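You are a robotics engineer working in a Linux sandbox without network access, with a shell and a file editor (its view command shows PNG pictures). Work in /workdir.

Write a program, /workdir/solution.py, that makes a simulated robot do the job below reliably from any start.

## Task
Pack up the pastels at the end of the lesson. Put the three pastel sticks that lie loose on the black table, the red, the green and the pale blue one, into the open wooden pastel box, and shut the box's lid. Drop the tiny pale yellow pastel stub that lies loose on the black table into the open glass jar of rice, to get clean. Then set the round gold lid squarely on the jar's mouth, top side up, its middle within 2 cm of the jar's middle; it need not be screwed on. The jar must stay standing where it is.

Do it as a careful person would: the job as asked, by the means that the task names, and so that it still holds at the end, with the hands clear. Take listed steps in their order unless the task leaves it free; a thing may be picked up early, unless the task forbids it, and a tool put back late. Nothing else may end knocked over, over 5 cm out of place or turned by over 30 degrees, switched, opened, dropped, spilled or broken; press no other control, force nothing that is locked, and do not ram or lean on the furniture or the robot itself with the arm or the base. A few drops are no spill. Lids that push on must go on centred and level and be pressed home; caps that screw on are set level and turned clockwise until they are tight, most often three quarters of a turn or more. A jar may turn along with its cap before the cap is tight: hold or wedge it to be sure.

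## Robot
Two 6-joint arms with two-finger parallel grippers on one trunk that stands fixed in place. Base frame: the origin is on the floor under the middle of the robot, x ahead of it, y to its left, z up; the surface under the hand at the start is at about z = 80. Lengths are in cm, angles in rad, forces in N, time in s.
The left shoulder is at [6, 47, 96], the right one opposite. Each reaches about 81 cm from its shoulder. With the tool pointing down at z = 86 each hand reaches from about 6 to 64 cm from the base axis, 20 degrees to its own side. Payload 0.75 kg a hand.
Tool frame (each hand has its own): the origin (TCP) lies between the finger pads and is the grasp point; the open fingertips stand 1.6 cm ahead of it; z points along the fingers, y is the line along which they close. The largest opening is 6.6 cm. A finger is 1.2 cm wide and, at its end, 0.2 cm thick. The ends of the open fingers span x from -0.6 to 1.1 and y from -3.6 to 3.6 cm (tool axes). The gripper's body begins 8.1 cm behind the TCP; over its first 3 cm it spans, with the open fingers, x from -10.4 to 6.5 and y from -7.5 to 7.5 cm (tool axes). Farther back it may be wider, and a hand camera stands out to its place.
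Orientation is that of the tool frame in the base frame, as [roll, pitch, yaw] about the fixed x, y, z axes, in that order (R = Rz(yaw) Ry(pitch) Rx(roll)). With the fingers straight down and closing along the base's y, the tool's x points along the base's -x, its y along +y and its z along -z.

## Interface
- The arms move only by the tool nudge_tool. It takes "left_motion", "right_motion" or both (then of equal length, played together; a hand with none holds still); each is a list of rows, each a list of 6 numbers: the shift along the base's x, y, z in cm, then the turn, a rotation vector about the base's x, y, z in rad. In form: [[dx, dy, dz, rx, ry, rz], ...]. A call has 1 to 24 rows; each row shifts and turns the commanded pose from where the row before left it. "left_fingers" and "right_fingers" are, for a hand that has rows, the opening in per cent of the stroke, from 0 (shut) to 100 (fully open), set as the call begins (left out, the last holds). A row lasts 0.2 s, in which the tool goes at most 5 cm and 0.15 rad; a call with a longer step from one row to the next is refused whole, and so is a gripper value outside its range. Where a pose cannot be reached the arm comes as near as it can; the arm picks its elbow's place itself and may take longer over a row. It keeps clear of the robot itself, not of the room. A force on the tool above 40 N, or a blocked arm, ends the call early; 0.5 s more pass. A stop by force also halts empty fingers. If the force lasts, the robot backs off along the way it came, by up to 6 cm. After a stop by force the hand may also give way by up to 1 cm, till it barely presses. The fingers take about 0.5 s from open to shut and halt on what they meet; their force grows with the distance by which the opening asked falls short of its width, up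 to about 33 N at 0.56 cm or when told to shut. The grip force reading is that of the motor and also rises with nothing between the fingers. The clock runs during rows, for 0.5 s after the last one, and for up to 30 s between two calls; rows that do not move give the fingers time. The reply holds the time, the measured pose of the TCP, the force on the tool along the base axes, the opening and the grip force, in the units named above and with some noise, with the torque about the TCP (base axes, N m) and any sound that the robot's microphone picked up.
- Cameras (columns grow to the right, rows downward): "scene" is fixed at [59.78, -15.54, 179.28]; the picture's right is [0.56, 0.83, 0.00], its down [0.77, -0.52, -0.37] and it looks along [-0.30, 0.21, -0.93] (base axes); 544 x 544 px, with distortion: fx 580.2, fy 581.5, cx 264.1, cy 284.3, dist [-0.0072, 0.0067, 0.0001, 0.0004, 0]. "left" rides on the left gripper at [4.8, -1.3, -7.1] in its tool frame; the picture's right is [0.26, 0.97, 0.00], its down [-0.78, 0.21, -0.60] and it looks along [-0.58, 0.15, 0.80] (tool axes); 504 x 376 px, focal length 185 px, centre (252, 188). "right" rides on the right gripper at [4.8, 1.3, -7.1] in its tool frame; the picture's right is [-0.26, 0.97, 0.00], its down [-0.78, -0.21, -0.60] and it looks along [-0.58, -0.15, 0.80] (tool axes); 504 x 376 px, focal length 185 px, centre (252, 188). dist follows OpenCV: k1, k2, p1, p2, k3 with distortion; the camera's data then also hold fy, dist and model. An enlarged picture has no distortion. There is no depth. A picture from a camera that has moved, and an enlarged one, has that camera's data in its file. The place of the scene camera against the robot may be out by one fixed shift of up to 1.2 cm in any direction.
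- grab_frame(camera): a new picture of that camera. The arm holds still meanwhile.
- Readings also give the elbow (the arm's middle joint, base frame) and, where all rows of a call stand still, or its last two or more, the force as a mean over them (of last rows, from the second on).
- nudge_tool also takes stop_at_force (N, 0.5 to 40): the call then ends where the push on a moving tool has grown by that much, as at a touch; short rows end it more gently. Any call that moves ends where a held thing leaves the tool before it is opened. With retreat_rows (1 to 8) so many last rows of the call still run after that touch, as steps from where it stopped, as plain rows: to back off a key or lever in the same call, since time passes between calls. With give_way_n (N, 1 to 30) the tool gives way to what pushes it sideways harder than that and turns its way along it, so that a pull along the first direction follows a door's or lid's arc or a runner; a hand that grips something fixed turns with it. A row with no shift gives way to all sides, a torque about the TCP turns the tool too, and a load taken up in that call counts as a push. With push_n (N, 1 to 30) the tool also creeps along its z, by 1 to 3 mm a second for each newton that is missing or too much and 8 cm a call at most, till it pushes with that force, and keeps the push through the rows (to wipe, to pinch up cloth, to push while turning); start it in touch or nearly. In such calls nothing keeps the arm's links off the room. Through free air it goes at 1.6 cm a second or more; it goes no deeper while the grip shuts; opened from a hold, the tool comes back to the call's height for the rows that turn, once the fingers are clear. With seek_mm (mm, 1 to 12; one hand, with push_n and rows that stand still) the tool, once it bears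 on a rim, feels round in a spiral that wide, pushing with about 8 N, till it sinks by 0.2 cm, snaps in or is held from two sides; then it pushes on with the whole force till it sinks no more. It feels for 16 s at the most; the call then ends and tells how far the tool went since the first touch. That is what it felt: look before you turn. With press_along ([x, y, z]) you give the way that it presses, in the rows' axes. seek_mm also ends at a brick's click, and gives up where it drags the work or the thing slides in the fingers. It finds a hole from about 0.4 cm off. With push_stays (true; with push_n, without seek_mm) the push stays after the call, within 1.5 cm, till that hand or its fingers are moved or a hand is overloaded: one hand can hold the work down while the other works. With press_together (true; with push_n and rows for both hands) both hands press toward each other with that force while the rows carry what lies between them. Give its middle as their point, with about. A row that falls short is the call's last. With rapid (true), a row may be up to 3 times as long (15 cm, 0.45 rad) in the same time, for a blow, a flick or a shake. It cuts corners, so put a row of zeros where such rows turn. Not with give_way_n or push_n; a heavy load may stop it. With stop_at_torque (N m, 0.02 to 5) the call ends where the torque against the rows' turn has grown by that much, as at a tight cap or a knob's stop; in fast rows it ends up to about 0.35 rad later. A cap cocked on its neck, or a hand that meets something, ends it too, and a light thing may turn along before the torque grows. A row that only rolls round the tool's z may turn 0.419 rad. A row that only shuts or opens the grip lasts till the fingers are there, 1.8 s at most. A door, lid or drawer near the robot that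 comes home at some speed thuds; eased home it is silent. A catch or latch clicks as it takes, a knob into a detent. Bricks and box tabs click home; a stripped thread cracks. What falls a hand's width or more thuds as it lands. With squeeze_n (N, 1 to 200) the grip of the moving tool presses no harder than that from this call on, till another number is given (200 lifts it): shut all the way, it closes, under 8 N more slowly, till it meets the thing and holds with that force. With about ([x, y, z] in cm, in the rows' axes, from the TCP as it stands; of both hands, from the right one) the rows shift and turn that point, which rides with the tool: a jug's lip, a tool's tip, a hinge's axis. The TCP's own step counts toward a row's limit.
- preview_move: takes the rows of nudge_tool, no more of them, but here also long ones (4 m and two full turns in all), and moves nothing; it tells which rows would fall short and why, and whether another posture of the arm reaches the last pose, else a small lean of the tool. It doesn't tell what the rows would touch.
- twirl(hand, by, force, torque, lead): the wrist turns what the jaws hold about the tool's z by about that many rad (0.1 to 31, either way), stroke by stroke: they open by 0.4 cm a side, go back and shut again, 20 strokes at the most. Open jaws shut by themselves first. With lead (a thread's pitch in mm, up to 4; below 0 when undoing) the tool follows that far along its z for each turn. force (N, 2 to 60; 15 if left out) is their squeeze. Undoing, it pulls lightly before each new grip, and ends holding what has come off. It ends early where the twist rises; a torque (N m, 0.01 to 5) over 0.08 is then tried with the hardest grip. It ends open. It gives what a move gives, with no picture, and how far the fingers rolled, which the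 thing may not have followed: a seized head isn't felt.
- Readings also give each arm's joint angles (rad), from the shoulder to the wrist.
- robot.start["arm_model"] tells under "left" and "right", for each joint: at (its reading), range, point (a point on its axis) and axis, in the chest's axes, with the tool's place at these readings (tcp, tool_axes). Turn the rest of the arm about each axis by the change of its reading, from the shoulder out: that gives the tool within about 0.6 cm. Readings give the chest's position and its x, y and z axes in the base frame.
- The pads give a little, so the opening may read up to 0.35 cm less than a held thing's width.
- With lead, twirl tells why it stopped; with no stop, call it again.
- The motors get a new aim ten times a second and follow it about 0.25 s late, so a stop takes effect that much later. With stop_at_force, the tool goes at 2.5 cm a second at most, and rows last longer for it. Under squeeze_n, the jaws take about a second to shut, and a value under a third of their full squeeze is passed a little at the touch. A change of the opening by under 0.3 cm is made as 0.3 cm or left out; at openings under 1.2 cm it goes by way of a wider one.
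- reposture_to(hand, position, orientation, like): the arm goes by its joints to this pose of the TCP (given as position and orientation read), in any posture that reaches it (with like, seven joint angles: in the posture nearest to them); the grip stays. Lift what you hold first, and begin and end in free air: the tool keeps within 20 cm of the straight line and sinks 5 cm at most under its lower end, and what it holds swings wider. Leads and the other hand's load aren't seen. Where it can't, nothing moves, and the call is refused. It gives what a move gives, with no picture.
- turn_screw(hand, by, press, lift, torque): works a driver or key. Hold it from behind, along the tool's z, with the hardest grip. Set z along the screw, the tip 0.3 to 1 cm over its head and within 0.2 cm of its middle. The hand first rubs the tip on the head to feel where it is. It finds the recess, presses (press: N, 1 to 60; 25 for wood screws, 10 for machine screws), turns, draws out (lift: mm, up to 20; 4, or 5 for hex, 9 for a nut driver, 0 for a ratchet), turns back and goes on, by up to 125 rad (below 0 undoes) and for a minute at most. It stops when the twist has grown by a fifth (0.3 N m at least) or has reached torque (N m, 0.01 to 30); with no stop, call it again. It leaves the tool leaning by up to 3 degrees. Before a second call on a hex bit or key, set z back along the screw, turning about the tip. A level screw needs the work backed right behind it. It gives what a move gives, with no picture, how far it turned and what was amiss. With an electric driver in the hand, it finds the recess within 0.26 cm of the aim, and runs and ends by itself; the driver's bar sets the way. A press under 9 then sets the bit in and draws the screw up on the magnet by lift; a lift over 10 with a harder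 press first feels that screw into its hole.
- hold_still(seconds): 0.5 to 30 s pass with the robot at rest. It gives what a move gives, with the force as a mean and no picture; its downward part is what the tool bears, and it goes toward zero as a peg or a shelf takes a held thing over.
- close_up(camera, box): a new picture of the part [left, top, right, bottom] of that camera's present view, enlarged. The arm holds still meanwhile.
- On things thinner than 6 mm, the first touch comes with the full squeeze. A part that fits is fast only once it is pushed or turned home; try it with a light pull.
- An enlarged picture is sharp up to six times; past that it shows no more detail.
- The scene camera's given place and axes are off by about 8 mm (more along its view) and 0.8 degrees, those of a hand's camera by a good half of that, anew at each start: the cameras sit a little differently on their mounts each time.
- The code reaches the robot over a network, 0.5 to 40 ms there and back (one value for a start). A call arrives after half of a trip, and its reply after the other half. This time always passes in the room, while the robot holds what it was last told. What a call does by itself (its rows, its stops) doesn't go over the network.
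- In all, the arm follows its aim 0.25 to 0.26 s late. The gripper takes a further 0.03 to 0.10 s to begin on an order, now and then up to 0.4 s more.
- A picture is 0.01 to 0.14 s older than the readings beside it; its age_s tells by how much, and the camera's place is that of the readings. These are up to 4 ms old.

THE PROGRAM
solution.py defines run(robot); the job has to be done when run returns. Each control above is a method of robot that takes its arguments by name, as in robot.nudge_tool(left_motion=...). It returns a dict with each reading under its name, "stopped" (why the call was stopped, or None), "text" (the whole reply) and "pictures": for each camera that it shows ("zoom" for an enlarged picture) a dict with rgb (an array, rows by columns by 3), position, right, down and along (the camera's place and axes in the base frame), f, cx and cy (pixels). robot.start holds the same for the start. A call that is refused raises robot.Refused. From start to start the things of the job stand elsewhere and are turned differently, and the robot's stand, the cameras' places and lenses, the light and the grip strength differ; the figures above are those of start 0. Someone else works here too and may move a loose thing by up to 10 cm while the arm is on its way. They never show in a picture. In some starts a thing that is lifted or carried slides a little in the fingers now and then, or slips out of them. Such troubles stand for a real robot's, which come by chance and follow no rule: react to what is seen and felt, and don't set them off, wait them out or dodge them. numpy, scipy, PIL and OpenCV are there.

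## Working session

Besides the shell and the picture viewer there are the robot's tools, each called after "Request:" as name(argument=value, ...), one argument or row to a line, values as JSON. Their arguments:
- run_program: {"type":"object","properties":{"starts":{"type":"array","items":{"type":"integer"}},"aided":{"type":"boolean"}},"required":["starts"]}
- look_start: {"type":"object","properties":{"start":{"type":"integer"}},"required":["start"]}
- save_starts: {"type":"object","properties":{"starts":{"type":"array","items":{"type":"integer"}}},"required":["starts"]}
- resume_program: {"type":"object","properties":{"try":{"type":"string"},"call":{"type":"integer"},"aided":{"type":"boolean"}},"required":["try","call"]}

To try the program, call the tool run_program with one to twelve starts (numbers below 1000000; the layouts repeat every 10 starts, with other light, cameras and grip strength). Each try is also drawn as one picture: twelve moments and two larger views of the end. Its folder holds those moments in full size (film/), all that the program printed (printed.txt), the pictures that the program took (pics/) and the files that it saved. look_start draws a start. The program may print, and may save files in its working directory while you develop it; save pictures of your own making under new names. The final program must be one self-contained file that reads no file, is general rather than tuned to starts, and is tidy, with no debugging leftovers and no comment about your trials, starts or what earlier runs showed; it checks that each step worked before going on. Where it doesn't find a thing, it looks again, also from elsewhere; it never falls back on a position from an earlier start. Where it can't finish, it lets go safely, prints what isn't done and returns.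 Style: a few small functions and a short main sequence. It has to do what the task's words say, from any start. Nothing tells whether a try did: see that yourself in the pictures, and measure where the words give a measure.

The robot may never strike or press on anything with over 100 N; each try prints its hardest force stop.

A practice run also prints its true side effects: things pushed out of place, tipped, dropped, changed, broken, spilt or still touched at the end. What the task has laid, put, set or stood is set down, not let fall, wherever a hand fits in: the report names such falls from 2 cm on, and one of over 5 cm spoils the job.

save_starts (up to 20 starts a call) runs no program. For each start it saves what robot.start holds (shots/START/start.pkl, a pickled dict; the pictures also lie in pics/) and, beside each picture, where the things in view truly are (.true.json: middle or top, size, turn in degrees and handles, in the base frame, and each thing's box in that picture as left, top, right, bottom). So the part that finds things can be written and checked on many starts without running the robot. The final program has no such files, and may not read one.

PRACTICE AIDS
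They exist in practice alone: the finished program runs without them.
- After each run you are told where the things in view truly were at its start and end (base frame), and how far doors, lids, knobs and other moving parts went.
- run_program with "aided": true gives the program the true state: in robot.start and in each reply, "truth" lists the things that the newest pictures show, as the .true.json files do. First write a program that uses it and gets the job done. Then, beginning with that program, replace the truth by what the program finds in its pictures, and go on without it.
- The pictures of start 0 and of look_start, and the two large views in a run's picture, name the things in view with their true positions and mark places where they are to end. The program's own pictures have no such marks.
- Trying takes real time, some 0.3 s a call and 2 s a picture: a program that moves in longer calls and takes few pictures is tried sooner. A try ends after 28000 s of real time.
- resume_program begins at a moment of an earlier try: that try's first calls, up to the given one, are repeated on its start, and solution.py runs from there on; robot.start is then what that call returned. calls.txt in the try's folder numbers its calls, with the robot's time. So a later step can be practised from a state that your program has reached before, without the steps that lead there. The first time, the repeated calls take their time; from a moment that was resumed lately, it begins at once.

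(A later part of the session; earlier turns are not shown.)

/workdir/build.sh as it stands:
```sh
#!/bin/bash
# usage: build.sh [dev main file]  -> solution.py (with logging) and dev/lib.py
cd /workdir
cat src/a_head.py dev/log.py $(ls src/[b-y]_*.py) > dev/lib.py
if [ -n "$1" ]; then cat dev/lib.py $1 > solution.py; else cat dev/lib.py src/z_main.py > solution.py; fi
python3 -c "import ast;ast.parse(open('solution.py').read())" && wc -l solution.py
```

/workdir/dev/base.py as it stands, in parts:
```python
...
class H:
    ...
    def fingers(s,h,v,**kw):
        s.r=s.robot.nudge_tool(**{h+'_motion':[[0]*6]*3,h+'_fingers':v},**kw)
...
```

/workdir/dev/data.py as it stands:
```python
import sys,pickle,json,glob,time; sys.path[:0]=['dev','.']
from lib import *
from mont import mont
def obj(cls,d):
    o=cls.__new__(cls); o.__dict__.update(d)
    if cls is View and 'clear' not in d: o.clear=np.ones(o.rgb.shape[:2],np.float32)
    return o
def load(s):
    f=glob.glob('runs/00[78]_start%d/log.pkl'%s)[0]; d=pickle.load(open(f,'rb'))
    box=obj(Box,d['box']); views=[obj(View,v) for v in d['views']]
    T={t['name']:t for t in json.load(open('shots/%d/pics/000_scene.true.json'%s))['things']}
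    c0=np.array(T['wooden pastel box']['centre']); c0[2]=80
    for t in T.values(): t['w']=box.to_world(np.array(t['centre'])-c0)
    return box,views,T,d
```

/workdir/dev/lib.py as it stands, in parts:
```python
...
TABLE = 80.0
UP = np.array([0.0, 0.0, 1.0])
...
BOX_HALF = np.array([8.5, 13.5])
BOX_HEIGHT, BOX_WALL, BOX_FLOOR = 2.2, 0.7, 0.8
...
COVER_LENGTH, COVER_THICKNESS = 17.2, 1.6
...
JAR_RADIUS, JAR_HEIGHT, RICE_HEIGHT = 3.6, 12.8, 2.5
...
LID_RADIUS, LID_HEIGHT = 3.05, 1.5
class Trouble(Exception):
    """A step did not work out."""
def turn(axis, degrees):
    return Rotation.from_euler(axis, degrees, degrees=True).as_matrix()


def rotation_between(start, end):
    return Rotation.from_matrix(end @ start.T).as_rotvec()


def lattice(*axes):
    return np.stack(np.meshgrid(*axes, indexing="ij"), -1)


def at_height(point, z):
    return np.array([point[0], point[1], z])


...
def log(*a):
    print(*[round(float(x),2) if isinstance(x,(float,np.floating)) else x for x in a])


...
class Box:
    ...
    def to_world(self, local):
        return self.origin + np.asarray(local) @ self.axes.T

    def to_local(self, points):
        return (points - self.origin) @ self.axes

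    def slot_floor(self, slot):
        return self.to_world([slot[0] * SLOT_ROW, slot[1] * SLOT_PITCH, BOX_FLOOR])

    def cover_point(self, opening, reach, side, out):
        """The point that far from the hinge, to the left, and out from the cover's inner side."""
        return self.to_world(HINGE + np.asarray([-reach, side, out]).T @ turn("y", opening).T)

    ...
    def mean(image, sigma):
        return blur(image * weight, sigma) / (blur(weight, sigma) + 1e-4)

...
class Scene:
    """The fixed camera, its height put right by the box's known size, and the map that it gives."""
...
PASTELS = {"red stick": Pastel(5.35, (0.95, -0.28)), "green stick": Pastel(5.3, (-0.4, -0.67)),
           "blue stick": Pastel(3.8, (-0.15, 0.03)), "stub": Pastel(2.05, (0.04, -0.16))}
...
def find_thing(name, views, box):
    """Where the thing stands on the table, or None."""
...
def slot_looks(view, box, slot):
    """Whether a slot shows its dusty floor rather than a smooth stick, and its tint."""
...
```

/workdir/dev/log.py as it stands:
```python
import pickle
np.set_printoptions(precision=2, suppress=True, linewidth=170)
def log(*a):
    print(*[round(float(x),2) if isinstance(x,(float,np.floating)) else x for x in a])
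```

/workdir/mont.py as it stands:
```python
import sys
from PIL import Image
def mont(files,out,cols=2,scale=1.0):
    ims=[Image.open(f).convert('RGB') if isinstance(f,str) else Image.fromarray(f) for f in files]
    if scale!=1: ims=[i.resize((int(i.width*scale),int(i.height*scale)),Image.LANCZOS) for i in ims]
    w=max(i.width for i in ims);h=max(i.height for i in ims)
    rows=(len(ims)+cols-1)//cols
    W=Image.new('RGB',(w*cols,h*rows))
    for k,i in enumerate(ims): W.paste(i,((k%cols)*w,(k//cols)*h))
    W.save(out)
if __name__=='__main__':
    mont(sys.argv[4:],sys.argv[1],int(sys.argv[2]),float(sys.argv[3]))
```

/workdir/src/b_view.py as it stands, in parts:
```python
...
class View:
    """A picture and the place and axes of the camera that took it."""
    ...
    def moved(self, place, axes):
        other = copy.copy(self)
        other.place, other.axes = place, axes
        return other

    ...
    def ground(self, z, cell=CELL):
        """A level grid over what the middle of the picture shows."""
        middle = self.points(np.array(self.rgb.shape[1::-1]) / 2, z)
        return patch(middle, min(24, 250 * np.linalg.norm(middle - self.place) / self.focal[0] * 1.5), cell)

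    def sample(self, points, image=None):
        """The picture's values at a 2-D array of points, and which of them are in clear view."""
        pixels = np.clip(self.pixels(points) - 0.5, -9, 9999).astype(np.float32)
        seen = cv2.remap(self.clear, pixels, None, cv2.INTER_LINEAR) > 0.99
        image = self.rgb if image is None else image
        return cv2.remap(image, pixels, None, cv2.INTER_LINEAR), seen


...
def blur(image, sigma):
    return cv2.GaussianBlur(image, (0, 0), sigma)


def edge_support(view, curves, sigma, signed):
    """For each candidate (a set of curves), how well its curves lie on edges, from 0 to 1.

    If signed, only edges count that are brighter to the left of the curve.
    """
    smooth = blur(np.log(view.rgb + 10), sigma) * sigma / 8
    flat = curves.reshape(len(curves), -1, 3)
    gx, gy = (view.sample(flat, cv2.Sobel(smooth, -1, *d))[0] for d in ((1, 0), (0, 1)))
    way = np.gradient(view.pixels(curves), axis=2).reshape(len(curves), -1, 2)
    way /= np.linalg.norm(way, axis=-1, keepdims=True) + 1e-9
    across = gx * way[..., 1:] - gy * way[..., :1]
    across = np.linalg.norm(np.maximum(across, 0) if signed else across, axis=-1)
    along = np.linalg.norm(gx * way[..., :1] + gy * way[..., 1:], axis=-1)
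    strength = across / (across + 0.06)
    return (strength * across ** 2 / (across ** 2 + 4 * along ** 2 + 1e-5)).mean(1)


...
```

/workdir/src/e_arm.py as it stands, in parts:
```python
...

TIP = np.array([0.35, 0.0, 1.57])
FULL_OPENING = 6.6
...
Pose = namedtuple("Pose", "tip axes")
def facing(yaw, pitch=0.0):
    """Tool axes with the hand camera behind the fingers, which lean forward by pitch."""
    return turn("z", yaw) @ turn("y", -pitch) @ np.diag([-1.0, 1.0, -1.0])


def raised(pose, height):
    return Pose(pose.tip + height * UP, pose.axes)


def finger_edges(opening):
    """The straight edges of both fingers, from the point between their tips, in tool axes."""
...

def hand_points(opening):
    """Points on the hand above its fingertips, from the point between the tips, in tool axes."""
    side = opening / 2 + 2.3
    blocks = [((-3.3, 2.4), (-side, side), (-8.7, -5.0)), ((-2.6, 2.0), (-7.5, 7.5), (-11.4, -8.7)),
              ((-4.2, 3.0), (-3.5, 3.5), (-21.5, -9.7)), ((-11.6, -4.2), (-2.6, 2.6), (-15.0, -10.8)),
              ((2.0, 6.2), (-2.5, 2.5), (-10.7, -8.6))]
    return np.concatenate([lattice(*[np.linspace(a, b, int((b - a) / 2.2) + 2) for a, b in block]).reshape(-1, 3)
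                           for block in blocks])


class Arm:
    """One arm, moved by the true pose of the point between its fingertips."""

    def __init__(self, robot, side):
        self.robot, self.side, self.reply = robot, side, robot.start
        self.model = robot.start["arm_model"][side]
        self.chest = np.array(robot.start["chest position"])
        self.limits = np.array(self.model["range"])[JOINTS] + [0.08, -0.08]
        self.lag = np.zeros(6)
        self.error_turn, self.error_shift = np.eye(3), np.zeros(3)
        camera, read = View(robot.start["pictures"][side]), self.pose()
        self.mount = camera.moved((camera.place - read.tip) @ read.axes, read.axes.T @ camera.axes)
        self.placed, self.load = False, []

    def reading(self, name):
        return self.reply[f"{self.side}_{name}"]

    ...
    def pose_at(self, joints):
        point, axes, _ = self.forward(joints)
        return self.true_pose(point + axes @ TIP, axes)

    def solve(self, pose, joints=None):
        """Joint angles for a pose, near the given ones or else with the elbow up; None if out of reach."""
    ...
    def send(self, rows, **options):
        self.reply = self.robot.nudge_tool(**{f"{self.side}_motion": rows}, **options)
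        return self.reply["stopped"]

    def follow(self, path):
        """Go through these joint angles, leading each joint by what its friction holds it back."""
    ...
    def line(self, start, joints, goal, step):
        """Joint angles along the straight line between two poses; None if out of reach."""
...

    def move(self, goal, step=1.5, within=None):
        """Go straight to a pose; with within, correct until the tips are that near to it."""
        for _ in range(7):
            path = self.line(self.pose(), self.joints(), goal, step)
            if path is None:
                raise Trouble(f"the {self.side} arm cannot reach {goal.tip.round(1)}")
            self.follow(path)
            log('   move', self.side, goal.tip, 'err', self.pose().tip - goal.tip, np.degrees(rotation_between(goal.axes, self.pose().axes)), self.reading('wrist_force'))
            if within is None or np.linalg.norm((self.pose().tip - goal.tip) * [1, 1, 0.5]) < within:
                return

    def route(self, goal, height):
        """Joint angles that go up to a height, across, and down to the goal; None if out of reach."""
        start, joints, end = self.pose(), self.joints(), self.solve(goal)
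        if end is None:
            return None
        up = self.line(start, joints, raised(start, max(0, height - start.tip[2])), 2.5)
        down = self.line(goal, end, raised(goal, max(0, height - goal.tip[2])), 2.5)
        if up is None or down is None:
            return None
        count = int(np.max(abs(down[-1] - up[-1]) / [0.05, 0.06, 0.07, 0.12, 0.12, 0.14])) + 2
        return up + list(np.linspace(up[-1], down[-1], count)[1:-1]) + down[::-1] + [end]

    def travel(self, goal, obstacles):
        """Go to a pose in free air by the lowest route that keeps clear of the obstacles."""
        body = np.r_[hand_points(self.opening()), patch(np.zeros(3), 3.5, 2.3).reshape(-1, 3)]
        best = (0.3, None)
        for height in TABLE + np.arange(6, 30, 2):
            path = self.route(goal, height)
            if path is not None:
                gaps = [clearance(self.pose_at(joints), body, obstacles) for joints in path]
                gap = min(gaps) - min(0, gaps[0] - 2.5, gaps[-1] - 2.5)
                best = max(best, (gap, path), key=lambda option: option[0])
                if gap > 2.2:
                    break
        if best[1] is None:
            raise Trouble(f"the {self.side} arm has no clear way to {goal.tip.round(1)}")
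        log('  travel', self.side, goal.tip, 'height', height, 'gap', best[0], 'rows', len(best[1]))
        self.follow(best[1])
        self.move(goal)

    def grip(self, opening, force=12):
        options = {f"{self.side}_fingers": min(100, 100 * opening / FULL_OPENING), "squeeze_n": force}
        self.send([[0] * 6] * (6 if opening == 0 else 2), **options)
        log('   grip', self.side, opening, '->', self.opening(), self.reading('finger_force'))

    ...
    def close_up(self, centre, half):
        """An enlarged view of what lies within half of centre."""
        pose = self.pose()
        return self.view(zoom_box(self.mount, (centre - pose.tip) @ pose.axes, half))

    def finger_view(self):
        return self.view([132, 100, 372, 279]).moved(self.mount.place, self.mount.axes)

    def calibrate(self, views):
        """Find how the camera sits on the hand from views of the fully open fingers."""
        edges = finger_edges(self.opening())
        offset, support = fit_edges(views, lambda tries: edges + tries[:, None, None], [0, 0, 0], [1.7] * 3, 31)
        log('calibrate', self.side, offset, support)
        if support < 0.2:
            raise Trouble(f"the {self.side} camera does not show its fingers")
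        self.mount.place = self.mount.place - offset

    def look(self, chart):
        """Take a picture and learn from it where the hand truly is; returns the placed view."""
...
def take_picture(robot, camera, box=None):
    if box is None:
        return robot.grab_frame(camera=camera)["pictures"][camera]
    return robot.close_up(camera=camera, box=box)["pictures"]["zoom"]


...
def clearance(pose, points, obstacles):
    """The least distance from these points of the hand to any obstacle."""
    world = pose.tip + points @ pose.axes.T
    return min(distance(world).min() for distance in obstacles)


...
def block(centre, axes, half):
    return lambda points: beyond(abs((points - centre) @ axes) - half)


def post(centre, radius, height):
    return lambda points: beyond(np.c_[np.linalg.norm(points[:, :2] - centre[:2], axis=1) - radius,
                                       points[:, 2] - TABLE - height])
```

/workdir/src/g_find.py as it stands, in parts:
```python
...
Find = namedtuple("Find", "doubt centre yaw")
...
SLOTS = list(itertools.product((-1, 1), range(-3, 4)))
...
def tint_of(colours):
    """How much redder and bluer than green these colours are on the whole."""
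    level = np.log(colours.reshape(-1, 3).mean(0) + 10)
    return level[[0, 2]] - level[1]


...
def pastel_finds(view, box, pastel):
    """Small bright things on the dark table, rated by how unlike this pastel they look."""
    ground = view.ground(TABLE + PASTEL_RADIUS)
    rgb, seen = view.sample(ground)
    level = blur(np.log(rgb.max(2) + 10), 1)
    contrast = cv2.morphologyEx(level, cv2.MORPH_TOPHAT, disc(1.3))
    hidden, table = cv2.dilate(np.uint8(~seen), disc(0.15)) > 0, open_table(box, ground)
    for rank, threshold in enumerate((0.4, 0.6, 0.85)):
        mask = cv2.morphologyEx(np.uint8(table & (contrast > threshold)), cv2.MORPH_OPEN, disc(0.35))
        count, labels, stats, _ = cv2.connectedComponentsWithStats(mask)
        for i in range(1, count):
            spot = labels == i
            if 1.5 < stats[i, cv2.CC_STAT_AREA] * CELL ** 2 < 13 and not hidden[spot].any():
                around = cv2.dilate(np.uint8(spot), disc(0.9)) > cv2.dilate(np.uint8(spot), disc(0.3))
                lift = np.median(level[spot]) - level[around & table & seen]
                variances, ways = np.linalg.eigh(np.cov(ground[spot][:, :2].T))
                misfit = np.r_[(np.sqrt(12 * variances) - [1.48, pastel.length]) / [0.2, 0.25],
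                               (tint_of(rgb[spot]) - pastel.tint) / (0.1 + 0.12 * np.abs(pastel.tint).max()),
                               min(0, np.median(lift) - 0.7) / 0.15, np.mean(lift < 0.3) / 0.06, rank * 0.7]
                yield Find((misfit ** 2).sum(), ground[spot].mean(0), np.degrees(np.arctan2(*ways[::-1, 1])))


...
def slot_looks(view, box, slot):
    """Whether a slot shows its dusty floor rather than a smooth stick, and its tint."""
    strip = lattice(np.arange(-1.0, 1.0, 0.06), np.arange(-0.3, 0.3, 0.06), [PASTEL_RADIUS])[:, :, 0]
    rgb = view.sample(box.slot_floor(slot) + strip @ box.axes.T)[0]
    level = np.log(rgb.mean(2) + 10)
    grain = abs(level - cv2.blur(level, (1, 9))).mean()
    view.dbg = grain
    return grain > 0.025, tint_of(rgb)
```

```bash
cd /workdir && python3 - <<'E'
s=open('src/b_view.py').read()
s=s.replace('''    gx, gy = (view.sample(flat, cv2.Sobel(smooth, -1, *d))[0] for d in ((1, 0), (0, 1)))
''','''    (gx, seen), (gy, _) = (view.sample(flat, cv2.Sobel(smooth, -1, *d)) for d in ((1, 0), (0, 1)))
''')
s=s.replace('''    return (strength * across ** 2 / (across ** 2 + 4 * along ** 2 + 1e-5)).mean(1)''','''    support = strength * across ** 2 / (across ** 2 + 4 * along ** 2 + 1e-5)
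    return (support * seen).sum(1) / np.maximum(seen.sum(1), 0.6 * seen.shape[1])''')
open('src/b_view.py','w').write(s)

s=open('src/e_arm.py').read()
a=s.index("    def move(self"); b=s.index("    def route(")
s=s[:a]+'''    def move(self, goal, step=1.5, within=None, tries=6):
        """Go straight to a pose; with within, correct until the tips are that near. Returns the miss."""
        for _ in range(tries):
            path = self.line(self.pose(), self.joints(), goal, step)
            if path is None:
                raise Trouble(f"the {self.side} arm cannot reach {goal.tip.round(1)}")
            self.follow(path)
            miss = self.pose().tip - goal.tip
            log('   move', goal.tip, 'err', miss, np.degrees(rotation_between(goal.axes, self.pose().axes)), self.reading('wrist_force'))
            if within is None or np.linalg.norm(miss * [1, 1, 0.7]) < within:
                break
        return miss

'''+s[b:]
a=s.index("        body = np.r_[hand_points"); b=s.index("        if best[1] is None")
s=s[:a]+'''        body = np.concatenate([hand_points(self.opening()), finger_points(self.opening())] + self.load)
        best = (0.3, None)
        for height in TABLE + np.arange(4.5, 30, 1.5):
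            path = self.route(goal, height)
            if path is not None:
                gaps = [clearance(self.pose_at(joints), body, obstacles) for joints in path]
                gap = min(gaps) - min(0, gaps[0] - 2, gaps[-1] - 2)
                best = max(best, (gap, path), key=lambda option: option[0])
                if gap > 1.8:
                    break
'''+s[b:]
s=s.replace('''def hand_points(opening):''','''def solid(*spans, step=2.2):
    """Points that fill a block, given by its span along each axis."""
    return lattice(*[np.linspace(a, b, int((b - a) / step) + 2) for a, b in spans]).reshape(-1, 3)


def finger_points(opening):
    """Points on the outside of both fingers, from the point between their tips, in tool axes."""
    across, side, back = solid((0, 1), (-1, 1), (0, 5), step=0.5).T
    return np.c_[0.5 + 0.2 * back - across * (1 + 0.545 * back), side * (opening / 2 + 0.17 + 0.435 * back), -back]


def hand_points(opening):''')
s=s.replace("((-4.2, 3.0), (-3.5, 3.5), (-21.5, -9.7))","((-4.2, 3.0), (-3.5, 3.5), (-25.0, -9.7))")
a=s.index("    return np.concatenate([lattice(*[np.linspace(a, b, int((b - a) / 2.2)"); b=s.index("class Arm:")
s=s[:a]+"    return np.concatenate([solid(*spans) for spans in blocks])\n\n\n"+s[b:]
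s=s.replace('''        return self.view([132, 100, 372, 279]).moved(self.mount.place, self.mount.axes)''','''        return View(take_picture(self.robot, self.side, [132, 100, 372, 279]), self.mount.place, self.mount.axes)''')
s=s.replace('''    def calibrate(self, views):
        """Find how the camera sits on the hand from views of the fully open fingers."""
        edges = finger_edges(self.opening())
''','''    def calibrate(self):
        """Find how the camera sits on the hand from views of the fully open fingers."""
        edges, views = finger_edges(self.opening()), self.finger_views + [self.finger_view()]
''')
s=s.replace("        self.placed, self.load = False, []\n","""        self.placed, self.load, self.finger_views = False, [], []
        self.rest = Pose(np.array([24.0, 42.0 * SIDES[side], 109.0]), facing(0))
""")
s=s.replace("TIP = np.array","SIDES = {\"left\": 1, \"right\": -1}\nTIP = np.array")
s=s.replace("log('  travel', self.side, goal.tip","log('  travel', self.side, 't', self.reply['time'], goal.tip")
s=s.replace('''        return self.reply["stopped"]''','''        if 'ound' in self.reply['text'] or self.reply['stopped']: log('   TEXT', self.reply['stopped'], [l for l in self.reply['text'].splitlines() if 'ound' in l])
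        return self.reply["stopped"]''')
open('src/e_arm.py','w').write(s)
E
cat > src/h_job.py <<'E'
# ---------------------------------------------------------------- taking things

Grasp = namedtuple("Grasp", "arm heading pitch opening")
Handling = namedtuple("Handling", "half depth force openings pitches")

HANDLING = {name: Handling((pastel.length / 2, 0.73, 0.68), 0.15, 12, (3.2, 2.7, 2.3), (25, 35, 15))
            for name, pastel in PASTELS.items()}
HANDLING["stub"] = HANDLING["stub"]._replace(pitches=(0, 15, -15, 25, -25, 35))
HANDLING["lid"] = Handling((3.05, 3.05, 0.75), 0.4, 15, (FULL_OPENING,), (0, 15, -15, 25, -25, 35))


def holding_pose(name, foot, heading, pitch):
    """The pose in which the fingers hold a thing that rests on the point foot."""
    return Pose(foot + (HANDLING[name].depth + 0.5 * abs(np.sin(np.radians(pitch)))) * UP, facing(heading, pitch))


class Table:
    """The arms, the scene, and where each loose thing was last seen."""

    def __init__(self, robot):
        self.arms = {side: Arm(robot, side) for side in SIDES}
        for arm in self.arms.values():
            arm.finger_views.append(arm.finger_view())
            arm.move(arm.rest, step=4)
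            arm.finger_views.append(arm.finger_view())
        self.scene = Scene(robot)
        self.box, self.chart, self.busy = self.scene.box, self.scene.chart, None
        self.things = {name: find_thing(name, self.scene.views, self.box) for name in [*HANDLING, "jar"]}
        for k, v in self.things.items(): log('found', k, v and self.box.to_local(v.centre), v and v.yaw, v and v.doubt)

    def obstacles(self, without=None):
        box = self.box
        solids = [block(box.to_world([0, 0, 0]), box.axes, [*BOX_HALF, BOX_HEIGHT]),
                  block(box.cover_point(box.opening, COVER_LENGTH / 2 + 0.3, 0, COVER_THICKNESS / 2),
                        box.axes @ turn("y", box.opening), [COVER_LENGTH / 2 + 0.3, BOX_HALF[1], COVER_THICKNESS / 2])]
        for name, find in self.things.items():
            if find is None or name == without:
                continue
            if name in PASTELS:
                solids.append(block(find.centre, turn("z", find.yaw), HANDLING[name].half))
            else:
                solids.append(post(find.centre, JAR_RADIUS if name == "jar" else LID_RADIUS,
                                   JAR_HEIGHT if name == "jar" else find.centre[2] - TABLE))
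        return solids

    def park(self):
        if self.busy:
            self.busy.travel(self.busy.rest, self.obstacles())
        self.busy = None

    def use(self, arm):
        """Get the other arm out of the way; on first use, find out where this one truly is."""
        if arm is not self.busy:
            self.park()
        self.busy = arm
        if not arm.placed:
            arm.travel(Pose(self.box.to_world([-7, 27 * SIDES[arm.side], 19]), facing(0)), self.obstacles())
            arm.calibrate()
            arm.look(self.chart)
        return arm

    def look_for(self, name):
        """Where the busy hand's camera sees the thing now."""
        arm, expected = self.busy, self.things[name]
        whole = arm.look(self.chart)
        find = find_thing(name, [arm.close_up(expected.centre, 7)], self.box) or find_thing(name, [whole], self.box)
        if find is None:
            raise Trouble(f"the {name} is not where it was seen")
        log('  seen', name, find.centre - expected.centre, find.yaw, find.doubt)
        self.things[name] = find
        return find

    def plan(self, name, goal):
        """The roomiest way to take a thing such that the same arm can bring it to goal(arm, pitch)."""
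        find, handling, others = self.things[name], HANDLING[name], self.obstacles(name)
        floor = [block(at_height(find.centre, 0), np.eye(3), [200, 200, TABLE])]
        headings = find.yaw + np.arange(0, 360, {"lid": 15, "stub": 90}.get(name, 180))
        options = []
        for arm, (rank, pitch) in itertools.product(self.arms.values(), enumerate(handling.pitches)):
            for heading in headings if goal(arm, pitch) else []:
                pose = holding_pose(name, at_height(find.centre, TABLE), heading, pitch)
                joints = arm.solve(pose)
                if joints is None or arm.solve(raised(pose, 7)) is None:
                    continue
                endwise = name == "stub" and abs(np.sin(np.radians(heading - find.yaw))) > 0.5
                for opening in np.array(handling.openings) + 0.6 * endwise:
                    room = min(clearance(pose, finger_points(opening), others) / 0.6,
                               clearance(pose, hand_points(opening), others + floor) / 1.8)
                    cost = (rank + 2 * endwise + 2 * (max(handling.openings) + 0.6 * endwise - opening)
                            + 0.3 * joints[5] ** 2 + 2 * max(0, 1.0 - joints[2]) + 12 * max(0, 1 - room))
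                    if room > 0.1:
                        options.append((cost, Grasp(arm, heading, pitch, opening)))
        if not options:
            raise Trouble(f"no hand can get at the {name}")
        cost, grasp = min(options, key=lambda option: option[0])
        log('plan', name, grasp.arm.side, *grasp[1:], 'cost', cost, len(options))
        return grasp

    def approach(self, name, grasp):
        """Close in on the thing, looking at each stop; the pose to take it in, or None if it has moved."""
        arm, find, heading = self.use(grasp.arm), self.things[name], grasp.heading
        arm.grip(grasp.opening)
        pose = holding_pose(name, at_height(find.centre, TABLE), heading, grasp.pitch)
        arm.travel(raised(pose, 6), self.obstacles())
        for height in (2.2, 1.5):
            before, find = find, self.look_for(name)
            twist = (find.yaw - before.yaw + 90) % 180 - 90
            if np.linalg.norm(find.centre - before.centre) > 1 or abs(twist) > 20:
                return None
            heading += twist
            pose = holding_pose(name, at_height(find.centre, TABLE), heading, grasp.pitch)
            arm.move(raised(pose, height), within=0.13)
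        return pose

    def pick(self, name, goal):
        """Take a thing off the table; returns the grasp that holds it."""
        if self.things[name] is None:
            raise Trouble(f"the {name} is not to be seen")
        for _ in range(4):
            grasp = self.plan(name, goal)
            pose = self.approach(name, grasp)
            if pose:
                break
        else:
            raise Trouble(f"the {name} does not keep its place")
        arm, find, half = grasp.arm, self.things[name], np.array(HANDLING[name].half)
        if arm.move(pose, step=0.5, within=0.15, tries=3)[2] > 0.4:
            raise Trouble(f"the fingers do not get down beside the {name}")
        arm.grip(0, HANDLING[name].force)
        if not 2 * half[1] - 0.5 < arm.opening() < grasp.opening - 0.25:
            raise Trouble(f"the fingers missed the {name}")
        outline = solid(*np.c_[-half, half], step=1.0) @ turn("z", find.yaw).T + at_height(find.centre, TABLE + half[2])
        arm.load, self.things[name] = [(outline - arm.pose().tip) @ arm.pose().axes], None
        arm.move(raised(pose, 3.5))
        return grasp


E
cat > src/i_steps.py <<'E'
# ---------------------------------------------------------------- the steps

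def reachable(arm, poses):
    """The first of these poses that the arm can reach, also from above; or None."""
    return next((pose for pose in poses
                 if arm.solve(pose) is not None and arm.solve(raised(pose, 4.5)) is not None), None)


def release(arm, extra):
    arm.load = []
    arm.grip(arm.opening() + extra)
    arm.move(raised(arm.pose(), 5))


def pack_stick(table, name):
    box = table.box
    slot = min(box.empty, key=lambda slot: np.linalg.norm(
        slot_looks(table.scene.box_view, box, slot)[1] - PASTELS[name].tint))
    log('SLOT', name, slot, box.empty)

    def goal(arm, pitch):
        pose = holding_pose(name, box.slot_floor(slot), box.yaw, pitch)
        return clearance(pose, hand_points(2), table.obstacles()) > 1.2 and reachable(arm, [pose])

    grasp = table.pick(name, goal)
    arm, pose = grasp.arm, goal(grasp.arm, grasp.pitch)
    arm.close_up(arm.pose().tip, 5)
    arm.travel(raised(pose, 3.4), table.obstacles())
    arm.look(table.chart)
    arm.move(raised(pose, 1.7), within=0.15)
    arm.look(table.chart)
    arm.move(raised(pose, 0.9), within=0.13)
    arm.move(pose, step=0.5, within=0.15, tries=2)
    release(arm, 0.55)
    arm.look(table.chart)
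    view = arm.close_up(box.slot_floor(slot), 6)
    log('LOOKS', slot_looks(view, box, slot), 1000 * view.dbg)
    box.empty.remove(slot)


def shut_box(table):
    box, arm = table.box, table.use(table.arms["left"])

    def pushing(opening, side=10.5, out=0.0):
        tip = box.cover_point(opening, 14.7, side, COVER_THICKNESS + out)
        return Pose(tip, facing(box.yaw - 80, np.interp(opening, [0, 100], [15, 55])))

    arm.grip(0)
    arm.travel(pushing(box.opening, 17, 3), table.obstacles())
    arm.move(pushing(box.opening, 10.5, 3))
    for opening in (104, 95, 85, 75, 65, 55, 45, 35, 25, 15, 8, 4, 0):
        arm.move(pushing(opening, out=0.1), step=1.0)
        if opening in (65, 35): take_picture(arm.robot, "scene")
    arm.move(pushing(0, out=-0.7), step=0.4)
    box.opening = 0
    arm.move(pushing(0, out=5))
    arm.look(table.chart)


def over_mouth(table, name, arm, pitch, height):
    foot = at_height(table.things["jar"].centre, TABLE + JAR_HEIGHT + height)
    outward = np.degrees(np.arctan2(*(foot - arm.chest - arm.model["point"][0])[1::-1]))
    poses = [holding_pose(name, foot, outward + spin, pitch) for spin in (0, 45, -45, 90, -90, 135, -135)]
    return reachable(arm, poses)


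def drop_stub(table):
    grasp = table.pick("stub", lambda arm, pitch: over_mouth(table, "stub", arm, pitch, 0))
    arm = grasp.arm
    arm.travel(over_mouth(table, "stub", arm, grasp.pitch, 4), table.obstacles())
    table.look_for("jar")
    arm.move(over_mouth(table, "stub", arm, grasp.pitch, 0.8), within=0.2)
    arm.move(over_mouth(table, "stub", arm, grasp.pitch, -1.3), step=0.7)
    release(arm, 0.7)
    table.look_for("jar")


def cap_jar(table):
    grasp = table.pick("lid", lambda arm, pitch: over_mouth(table, "lid", arm, pitch, 0))
    arm = grasp.arm
    arm.travel(over_mouth(table, "lid", arm, grasp.pitch, 3), table.obstacles())
    arm.look(table.chart)
    arm.move(over_mouth(table, "lid", arm, grasp.pitch, 0.7), within=0.08)
    arm.look(table.chart)
    arm.close_up(arm.pose().tip, 5)
    arm.move(over_mouth(table, "lid", arm, grasp.pitch, 0.3), within=0.08)
    for h in (-0.2, -0.7, -1.3):
        arm.move(over_mouth(table, "lid", arm, grasp.pitch, h), step=0.3)
    release(arm, 1)
    arm.look(table.chart)
    arm.close_up(arm.pose().tip - 5 * UP, 6)


E
cat > src/z_main.py <<'E'
def run(robot):
    table = Table(robot)
    for name in ("red stick", "green stick", "blue stick"):
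        pack_stick(table, name)
    shut_box(table)
    drop_stub(table)
    cap_jar(table)
    table.park()
E
./build.sh
```

```text
992 solution.py
```

Request:
run_program(
  starts=[0],
  aided=true,
)

```text
start 0: the program crashed; ended at 32 s after 33 calls; force stops 0; side effects: none; picture: runs/010_start0/film.png
truly, at the start (base frame, cm): scarlet pastel middle [36.9, 20.1, 80.6], turned 109.0 degrees; wooden pastel box middle [40.0, 2.0, 81.1], turned -90.0 degrees; leaf green pastel middle [41.2, 33.3, 80.6], turned 87.0 degrees; sky blue pastel middle [28.1, 11.0, 80.7], turned 174.0 degrees; pastel box lid middle [51.9, 2.0, 90.5], turned to 104.0 degrees (shut 0.0, open 104.0); butter pastel stub middle [34.0, -20.4, 80.7], turned -31.0 degrees; rice jar middle [42.6, -19.3, 86.4], turned -21.0 degrees; jar lid middle [40.0, -31.0, 80.7], turned -90.0 degrees; lemon pastel middle [35.7, 9.4, 81.5], turned 3.0 degrees; gold pastel middle [36.3, 5.5, 81.4], turned 2.0 degrees; white pastel middle [36.0, 12.9, 81.5], turned -1.0 degrees; ochre pastel middle [36.0, 2.1, 81.5], turned -1.0 degrees; rose pastel middle [35.8, -8.9, 81.4], turned 1.0 degrees; crimson pastel middle [36.0, -5.2, 81.4], turned 0.0 degrees; cobalt pastel middle [43.8, 9.2, 81.4], turned 2.0 degrees; turquoise pastel middle [44.1, 5.6, 81.4], turned -2.0 degrees
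truly, at the end (base frame, cm): scarlet pastel middle [36.9, 20.1, 80.6], turned 109.0 degrees; wooden pastel box middle [40.0, 2.0, 81.1], turned -90.0 degrees; leaf green pastel middle [41.2, 33.3, 80.6], turned 87.0 degrees; sky blue pastel middle [28.1, 11.0, 80.7], turned 174.0 degrees; pastel box lid middle [51.9, 2.0, 90.5], turned to 104.0 degrees (shut 0.0, open 104.0); butter pastel stub middle [34.0, -20.4, 80.7], turned -31.0 degrees; rice jar middle [42.6, -19.3, 86.4], turned -21.0 degrees; jar lid middle [40.0, -31.0, 80.7], turned -90.0 degrees; white pastel middle [36.0, 12.9, 81.5], turned -1.0 degrees; lemon pastel middle [35.7, 9.4, 81.5], turned 3.0 degrees; cobalt pastel middle [43.8, 9.2, 81.4], turned 2.0 degrees; gold pastel middle [36.3, 5.5, 81.4], turned 2.0 degrees; turquoise pastel middle [44.1, 5.6, 81.4], turned -2.0 degrees; ochre pastel middle [36.0, 2.1, 81.5], turned -1.0 degrees; pine green pastel middle [44.2, -1.6, 81.4], turned -2.0 degrees; blank pastel card middle [60.5, 19.5, 80.3], turned -88.0 degrees
truly, parts that move: pastel box lid turns from 0 (shut) to 104 (open) degrees: 104 at the start, 104 to 104 on the way, 104 at the end
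-2.7, 6.8]
   move [ 24. -42. 109.] err [-0.07 -0.11  0.66] [ 0.72 -0.4   0.32] [10.3, 3.3, 7.5]
box [38.59  2.73 80.  ] -0.48 cam [ 59.78 -15.54 180.35] 1.0 0.81
found red stick [-3.15 18.1   0.68] 109.82 0.21
found green stick [ 1.2  31.2   0.68] 86.72 0.14
found blue stick [-12.     9.05   0.68] 169.82 1.32
found stub [ -6.11 -22.36   0.68] 146.74 0.62
found lid [ -0.05 -33.05   1.5 ] 0.0 0.1
found jar [  2.54 -21.22  11.35] 0.0 0.35
SLOT red stick (-1, -1) [(-1, -1), (1, 0), (1, 2), (1, 3)]
plan red stick left 289.82 25 3.2 cost 0.46 18
  travel left t 2.4 [31.82 29.79 99.  ] height 84.5 gap 17.26 rows 9
   move [31.82 29.79 99.  ] err [-0.16  0.12 -0.32] [0.49 0.29 0.09] [0.6, 0.9, -7.4]
calibrate left [ 0.09  0.13 -0.09] 0.7
  look left [30.55 30.91 98.6 ] shift [-1.1   1.   -0.08] turn [ 0.63  0.74 -2.88] area 530
   grip left 3.2 -> 3.21 0.0
  travel left t 23.1 [35.59 20.86 86.36] height 84.5 gap 4.79 rows 13
   move [35.59 20.86 86.36] err [-0.36  0.2  -0.46] [ 0.46  0.96 -0.01] [1.9, 1.0, -7.8]
  look left [35.09 20.76 85.77] shift [-1.25  0.7  -0.21] turn [ 0.84  0.07 -2.87] area 235
  seen red stick [-0.01  0.01 -0.  ] 109.3 5.63
   move [35.58 20.87 82.56] err [-0.12  0.02  0.1 ] [ 0.3  -0.23  0.17] [1.9, -1.3, 5.6]
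   move [35.58 20.87 82.56] err [ 0.01  0.11 -0.24] [-0.02  0.16  0.  ] [-11.3, 5.8, 3.2]
   move [35.58 20.87 82.56] err [ 0.02  0.08 -0.22] [-0.02  0.16 -0.05] [1.3, 0.0, -9.1]
   move [35.58 20.87 82.56] err [ 0.01  0.1  -0.14] [0.03 0.18 0.06] [1.3, -0.7, -11.1]
   move [35.58 20.87 82.56] err [-0.03 -0.05  0.1 ] [-0.17 -0.11 -0.07] [4.1, -2.5, -7.9]
  look left [35.55 20.75 82.66] shift [-1.24  0.63 -0.21] turn [ 0.7   0.06 -3.05] area 173
Traceback (most recent call last):
  File "solution.py", line 988, in run
    pack_stick(table, name)
    ~~~~~~~~~~^^^^^^^^^^^^^
  File "solution.py", line 916, in pack_stick
    grasp = table.pick(name, goal)
  File "solution.py", line 875, in pick
    pose = self.approach(name, grasp)
  File "solution.py", line 860, in approach
    before, find = find, self.look_for(name)
                         ~~~~~~~~~~~~~^^^^^^
  File "solution.py", line 822, in look_for
    raise Trouble(f"the {name} is not where it was seen")
<run_path>.Trouble: the red stick is not where it was seen
```

```bash
cd /workdir && ls runs/010_start0/pics/*.png | tail -5 && python3 mont.py pics/a.png 2 1.3 $(ls runs/010_start0/pics/*.png | tail -4)
```

```text
runs/010_start0/pics/021_left.png
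runs/010_start0/pics/027_left.png
runs/010_start0/pics/028_zoom.png
runs/010_start0/pics/035_left.png
runs/010_start0/pics/036_zoom.png
```

View /workdir/pics/a.png

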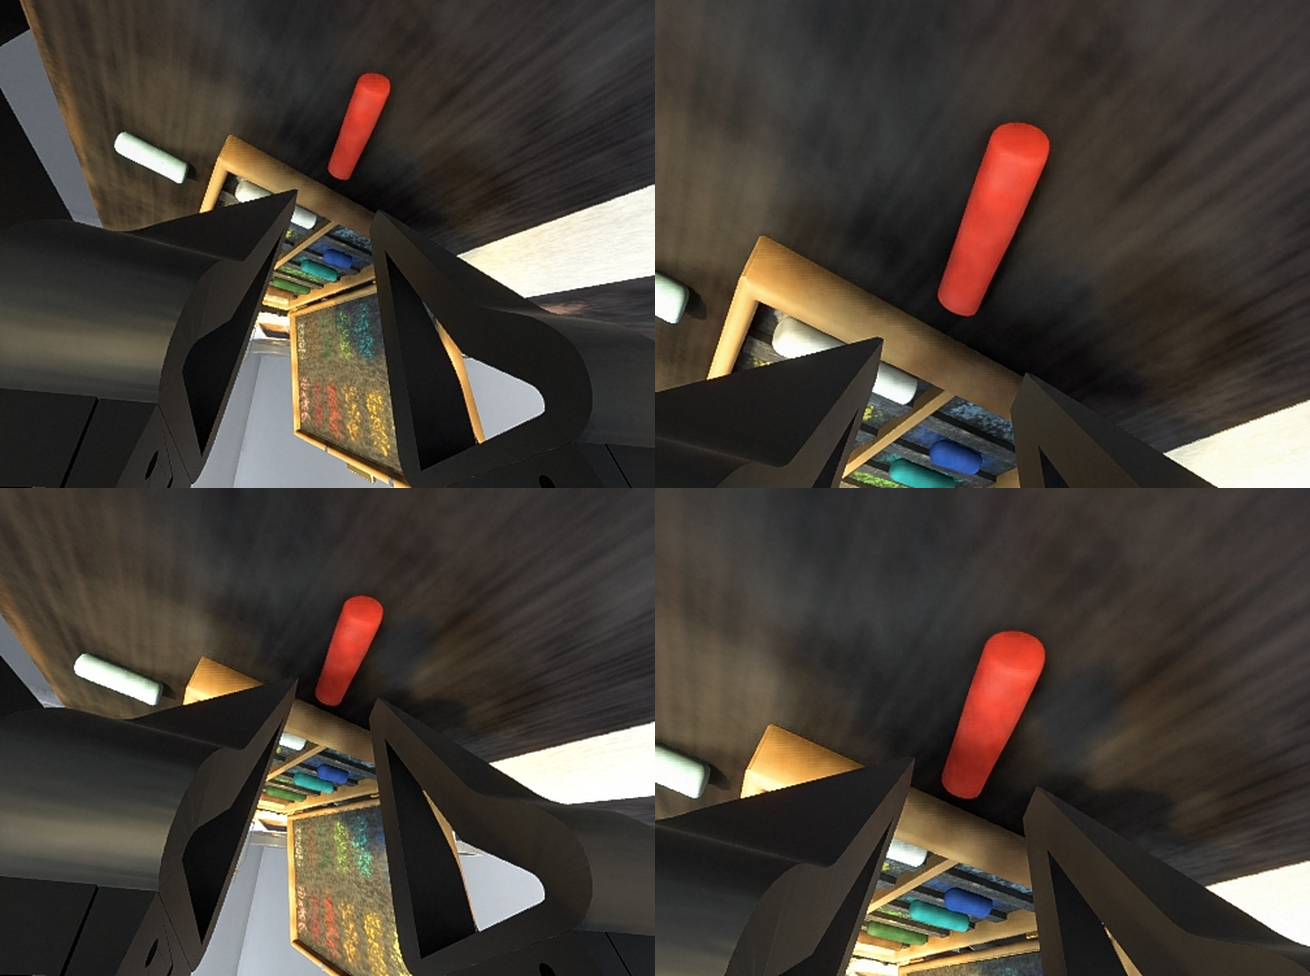

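```bash
cd /workdir && cat >> dev/log.py <<'E'
_n=[0]
def dump(tag, view, **kw):
    d=dict(view.__dict__); d['rgb']=np.uint8(view.rgb); d['clear']=np.uint8(view.clear); _n[0]+=1
    pickle.dump((d,kw),open('v%03d_%s.pkl'%(_n[0],tag.replace(' ','')),'wb'))


E
cat >> dev/data.py <<'E'
def lv(f):
    d,kw=pickle.load(open(f,'rb')); d['rgb']=np.float32(d['rgb']); d['clear']=np.float32(d['clear'])
    if 'box' in kw: kw['box']=obj(Box,kw['box'])
    return obj(View,d),kw
E
python3 - <<'E'
s=open('/workdir/src/g_find.py').read()
s=s.replace('''                misfit = np.r_[(np.sqrt(12 * variances) - [1.48, pastel.length]) / [0.2, 0.25],
''','''                centre = ground[spot].mean(0)
                slant = abs((centre - view.place)[:2] @ ways / (view.place - centre)[2])
                size = [1.45 * np.hypot(1, slant[0]), pastel.length + 1.1 * (np.hypot(1, 1.3 * slant[1]) - 1)]
                misfit = np.r_[(np.sqrt(12 * variances) - size) / ([0.2, 0.25] + 0.15 * slant),
''').replace("ground[spot].mean(0), np.degrees","centre, np.degrees")
s=s.replace("                yield Find((misfit","                view.misfits = getattr(view, 'misfits', []) + [(misfit, slant, np.sqrt(12 * variances) - size, tint_of(rgb[spot]))]  # dbg\n                yield Find((misfit")
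s=s.replace("grain = abs(level - cv2.blur(level, (1, 9))).mean()","grain = np.median(abs(level - cv2.blur(level, (1, 9))).mean(1))")
open('/workdir/src/g_find.py','w').write(s)
s=open('/workdir/src/h_job.py').read()
s=s.replace("        find = find_thing(name, [arm.close_up(expected.centre, 7)], self.box) or find_thing(name, [whole], self.box)\n","""        near = arm.close_up(expected.centre, 7)
        dump(name, near, box=self.box.__dict__, name=name, expected=tuple(expected))
        dump('whole', whole, box=self.box.__dict__, name=name, expected=tuple(expected))
        find = find_thing(name, [near], self.box) or find_thing(name, [whole], self.box)
""")
s=s.replace("        self.box, self.chart, self.busy =","        dump('box', self.scene.box_view, box=self.scene.box.__dict__)\n        self.box, self.chart, self.busy =")
open('/workdir/src/h_job.py','w').write(s)
s=open('/workdir/src/i_steps.py').read()
s=s.replace("    arm.close_up(arm.pose().tip, 5)\n    arm.travel","    dump('held', arm.close_up(arm.pose().tip, 5), pose=tuple(arm.pose()), name=name, box=box.__dict__)\n    arm.travel")
s=s.replace("    log('LOOKS'","    dump('slot', view, box=box.__dict__, slot=slot, name=name)\n    log('LOOKS'")
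s=s.replace("    arm.close_up(arm.pose().tip, 5)\n    arm.move(over","    dump('heldlid', arm.close_up(arm.pose().tip, 5), pose=tuple(arm.pose()), jar=table.things['jar'].centre)\n    arm.move(over")
s=s.replace("    arm.close_up(arm.pose().tip - 5 * UP, 6)","    dump('capped', arm.close_up(arm.pose().tip - 5 * UP, 6), jar=table.things['jar'].centre)")
open('/workdir/src/i_steps.py','w').write(s)
s=open('/workdir/src/e_arm.py').read()
s=s.replace("miss * [1, 1, 0.7]","miss * [1, 1, 0.5]")
open('/workdir/src/e_arm.py','w').write(s)
E
./build.sh; python3 - <<'E'
import sys; sys.path.insert(0,'/workdir/dev')
from data import *
Z=pickle.load(open('dev/zbox.pkl','rb'))
for s,(v,tb) in Z.items():
    v=obj(View,v); tb=obj(Box,tb); G=[]
    for sl in SLOTS: slot_looks(v,tb,sl); G.append(v.dbg)
    print(s,(np.sort(G)[-5:]*1000).round(),[slot_looks(v,tb,sl)[1] for sl in [(-1,-1),(1,0),(1,3)]])
E
```

```text
1007 solution.py
0 [13. 14. 43. 72. 94.] [array([ 0.7 , -0.38], dtype=float32), array([-0.21, -0.91], dtype=float32), array([-0.26,  0.13], dtype=float32)]
1 [13. 13. 38. 57. 71.] [array([ 0.51, -0.26], dtype=float32), array([-0.19, -0.77], dtype=float32), array([-0.28,  0.13], dtype=float32)]
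2 [ 10.  12.  57.  90. 103.] [array([ 0.81, -0.2 ], dtype=float32), array([-0.39, -0.64], dtype=float32), array([-0.27,  0.15], dtype=float32)]
3 [ 14.  15.  69.  99. 100.] [array([ 0.72, -0.12], dtype=float32), array([-0.22, -0.75], dtype=float32), array([-0.01, -0.18], dtype=float32)]
4 [ 10.  12.  57.  95. 101.] [array([ 0.67, -0.32], dtype=float32), array([-0.22, -0.91], dtype=float32), array([-0.07, -0.07], dtype=float32)]
5 [10. 11. 53. 89. 95.] [array([ 0.69, -0.39], dtype=float32), array([-0.39, -0.67], dtype=float32), array([-0.13, -0.05], dtype=float32)]
6 [11. 11. 39. 77. 94.] [array([ 0.86, -0.34], dtype=float32), array([-0.38, -0.63], dtype=float32), array([-0.08, -0.01], dtype=float32)]
7 [13. 14. 41. 67. 69.] [array([ 0.47, -0.26], dtype=float32), array([-0.33, -0.72], dtype=float32), array([-0.23,  0.07], dtype=float32)]
8 [14. 16. 55. 61. 73.] [array([ 0.75, -0.11], dtype=float32), array([-0.22, -0.8 ], dtype=float32), array([-0.02, -0.15], dtype=float32)]
9 [11. 13. 58. 78. 79.] [array([ 0.66, -0.08], dtype=float32), array([-0.26, -0.78], dtype=float32), array([-0.07, -0.17], dtype=float32)]
10 [ 9. 11. 41. 60. 80.] [array([ 0.75, -0.42], dtype=float32), array([-0.21, -1.  ], dtype=float32), array([-0.22,  0.09], dtype=float32)]
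11 [13. 16. 46. 80. 88.] [array([ 0.71, -0.39], dtype=float32), array([-0.17, -0.94], dtype=float32), array([-0.23,  0.1 ], dtype=float32)]
12 [ 13.  14.  60. 103. 108.] [array([ 0.77, -0.17], dtype=float32), array([-0.36, -0.62], dtype=float32), array([-0.25,  0.16], dtype=float32)]
```

Request:
run_program(
  starts=[0],
  aided=true,
)

```text
start 0: the program crashed; ended at 179 s after 168 calls; force stops 0; side effects: stub butter is still touched; picture: runs/011_start0/film.png
truly, at the start (base frame, cm): scarlet pastel middle [36.9, 20.1, 80.6], turned 109.0 degrees; wooden pastel box middle [40.0, 2.0, 81.1], turned -90.0 degrees; leaf green pastel middle [41.2, 33.3, 80.6], turned 87.0 degrees; sky blue pastel middle [28.1, 11.0, 80.7], turned 174.0 degrees; pastel box lid middle [51.9, 2.0, 90.5], turned to 104.0 degrees (shut 0.0, open 104.0); butter pastel stub middle [34.0, -20.4, 80.7], turned -31.0 degrees; rice jar middle [42.6, -19.3, 86.4], turned -21.0 degrees; jar lid middle [40.0, -31.0, 80.7], turned -90.0 degrees; lemon pastel middle [35.7, 9.4, 81.5], turned 3.0 degrees; gold pastel middle [36.3, 5.5, 81.4], turned 2.0 degrees; white pastel middle [36.0, 12.9, 81.5], turned -1.0 degrees; ochre pastel middle [36.0, 2.1, 81.5], turned -1.0 degrees; rose pastel middle [35.8, -8.9, 81.4], turned 1.0 degrees; crimson pastel middle [36.0, -5.2, 81.4], turned 0.0 degrees; cobalt pastel middle [43.8, 9.2, 81.4], turned 2.0 degrees; turquoise pastel middle [44.1, 5.6, 81.4], turned -2.0 degrees
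truly, at the end (base frame, cm): wooden pastel box middle [40.2, 1.3, 81.1], turned -93.0 degrees; pastel box lid middle [40.1, 1.3, 83.3], turned to -0.0 degrees (shut 0.0, open 104.0); butter pastel stub middle [43.1, -19.6, 96.6], turned -93.0 degrees; rice jar middle [42.6, -19.3, 86.4], turned -21.0 degrees; jar lid middle [40.0, -31.0, 80.7], turned -90.0 degrees; oak moulding sample middle [53.0, -19.5, 80.5], turned 108.0 degrees; graphite stick middle [52.1, -24.1, 80.3], turned 122.0 degrees; walnut moulding sample middle [57.6, -19.9, 80.5], turned 108.0 degrees; sanding block middle [62.2, -20.4, 81.0], turned -89.0 degrees; pencil middle [59.0, -5.5, 80.4], turned 3.0 degrees; blending stump middle [57.5, -2.9, 80.5], turned -6.0 degrees; fixative pump middle [67.0, 2.5, 99.6], slid to -0.0 (shut 0.0, open 0.6); olive sketchbook middle [71.3, -16.1, 80.4], turned -89.0 degrees; fixative bottle middle [67.0, 2.5, 89.0], turned -90.0 degrees; sunset painting middle [63.1, -45.2, 80.8], turned -63.0 degrees; eraser middle [76.0, -2.5, 80.6], turned -20.0 degrees
truly, parts that move: pastel box lid turns from 0 (shut) to 104 (open) degrees: 104 at the start, -0 to 104 on the way, -0 at the end; fixative pump slides from 0 (shut) to 6 (open) mm: -0 at the start, -0 to -0 on the way, -0 at the end
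 3.99 rows 15
   move [ 24.  42. 109.] err [-0.13 -0.01  0.06] [0.24 0.26 0.52] [10.4, -4.0, 8.3]
  travel right t 4.5 [ 31.36 -24.21  99.  ] height 84.5 gap 8.46 rows 12
   move [ 31.36 -24.21  99.  ] err [0.13 0.16 0.1 ] [ 0.32 -0.11 -0.09] [-1.2, -2.4, -10.3]
calibrate right [-0.07 -0.23  0.17] 0.63
  look right [ 29.71 -22.48  99.22] shift [-1.78  1.57  0.12] turn [ 1.86 -1.1  -2.95] area 358
   grip right 3.2 -> 3.21 0.1
  travel right t 154.4 [ 32.29 -19.58  86.36] height 84.5 gap 2.48 rows 17
   move [ 32.29 -19.58  86.36] err [-0.16 -0.1  -0.39] [-1.15  0.61  0.39] [9.9, 12.8, -2.0]
  look right [ 31.61 -19.71  85.59] shift [-2.31  1.55 -0.26] turn [ 3.07 -0.6  -2.11] area 206
  seen stub [ 0.05 -0.01  0.  ] 142.18 0.64
   move [ 32.34 -19.6   82.56] err [-0.27 -0.08 -0.22] [-0.36 -0.03  0.68] [-9.0, -11.4, 3.9]
   move [ 32.34 -19.6   82.56] err [ 0.11  0.18 -0.07] [ 0.3  -0.4  -0.04] [-8.4, -13.6, 1.0]
   move [ 32.34 -19.6   82.56] err [ 0.06  0.01 -0.05] [-0.16  0.02 -0.04] [2.9, 5.6, -6.9]
  look right [ 32.36 -19.59  82.43] shift [-2.34  1.54 -0.35] turn [ 3.03 -0.5  -2.  ] area 154
  seen stub [0.01 0.05 0.  ] 146.12 0.76
   move [ 32.35 -19.55  81.86] err [ 0.09 -0.04 -0.03] [ 0.04  0.63 -0.58] [8.1, 15.8, -6.1]
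   move [ 32.35 -19.55  80.36] err [ 0.11 -0.2   0.19] [ 0.04 -0.65  0.48] [2.5, 1.7, 5.6]
   move [ 32.35 -19.55  80.36] err [-0.18 -0.32 -0.18] [-0.17  0.18  0.11] [-6.0, -13.1, 2.9]
   move [ 32.35 -19.55  80.36] err [-0.08 -0.07 -0.12] [-0.11  0.29 -0.06] [-6.8, -13.9, 2.5]
   grip right 0 -> 1.45 9.5
   move [ 32.35 -19.55  83.86] err [-0.15 -0.01 -0.36] [-0.24  0.37  0.04] [-0.4, -2.6, -10.7]
  travel right t 173.4 [ 40.95 -18.51  97.16] height 93.5 gap 2.17 rows 19
   move [ 40.95 -18.51  97.16] err [ 0.16  0.12 -0.81] [-0.98  0.65 -0.19] [16.6, 17.0, 5.3]
  look right [ 41.64 -18.81  96.25] shift [-1.8   1.13 -0.45] turn [ 2.18 -1.73 -1.91] area 315
Traceback (most recent call last):
  File "solution.py", line 1005, in run
    drop_stub(table)
    ~~~~~~~~~^^^^^^^
  File "solution.py", line 977, in drop_stub
    table.look_for("jar")
    ~~~~~~~~~~~~~~^^^^^^^
  File "solution.py", line 836, in look_for
    raise Trouble(f"the {name} is not where it was seen")
<run_path>.Trouble: the jar is not where it was seen
```

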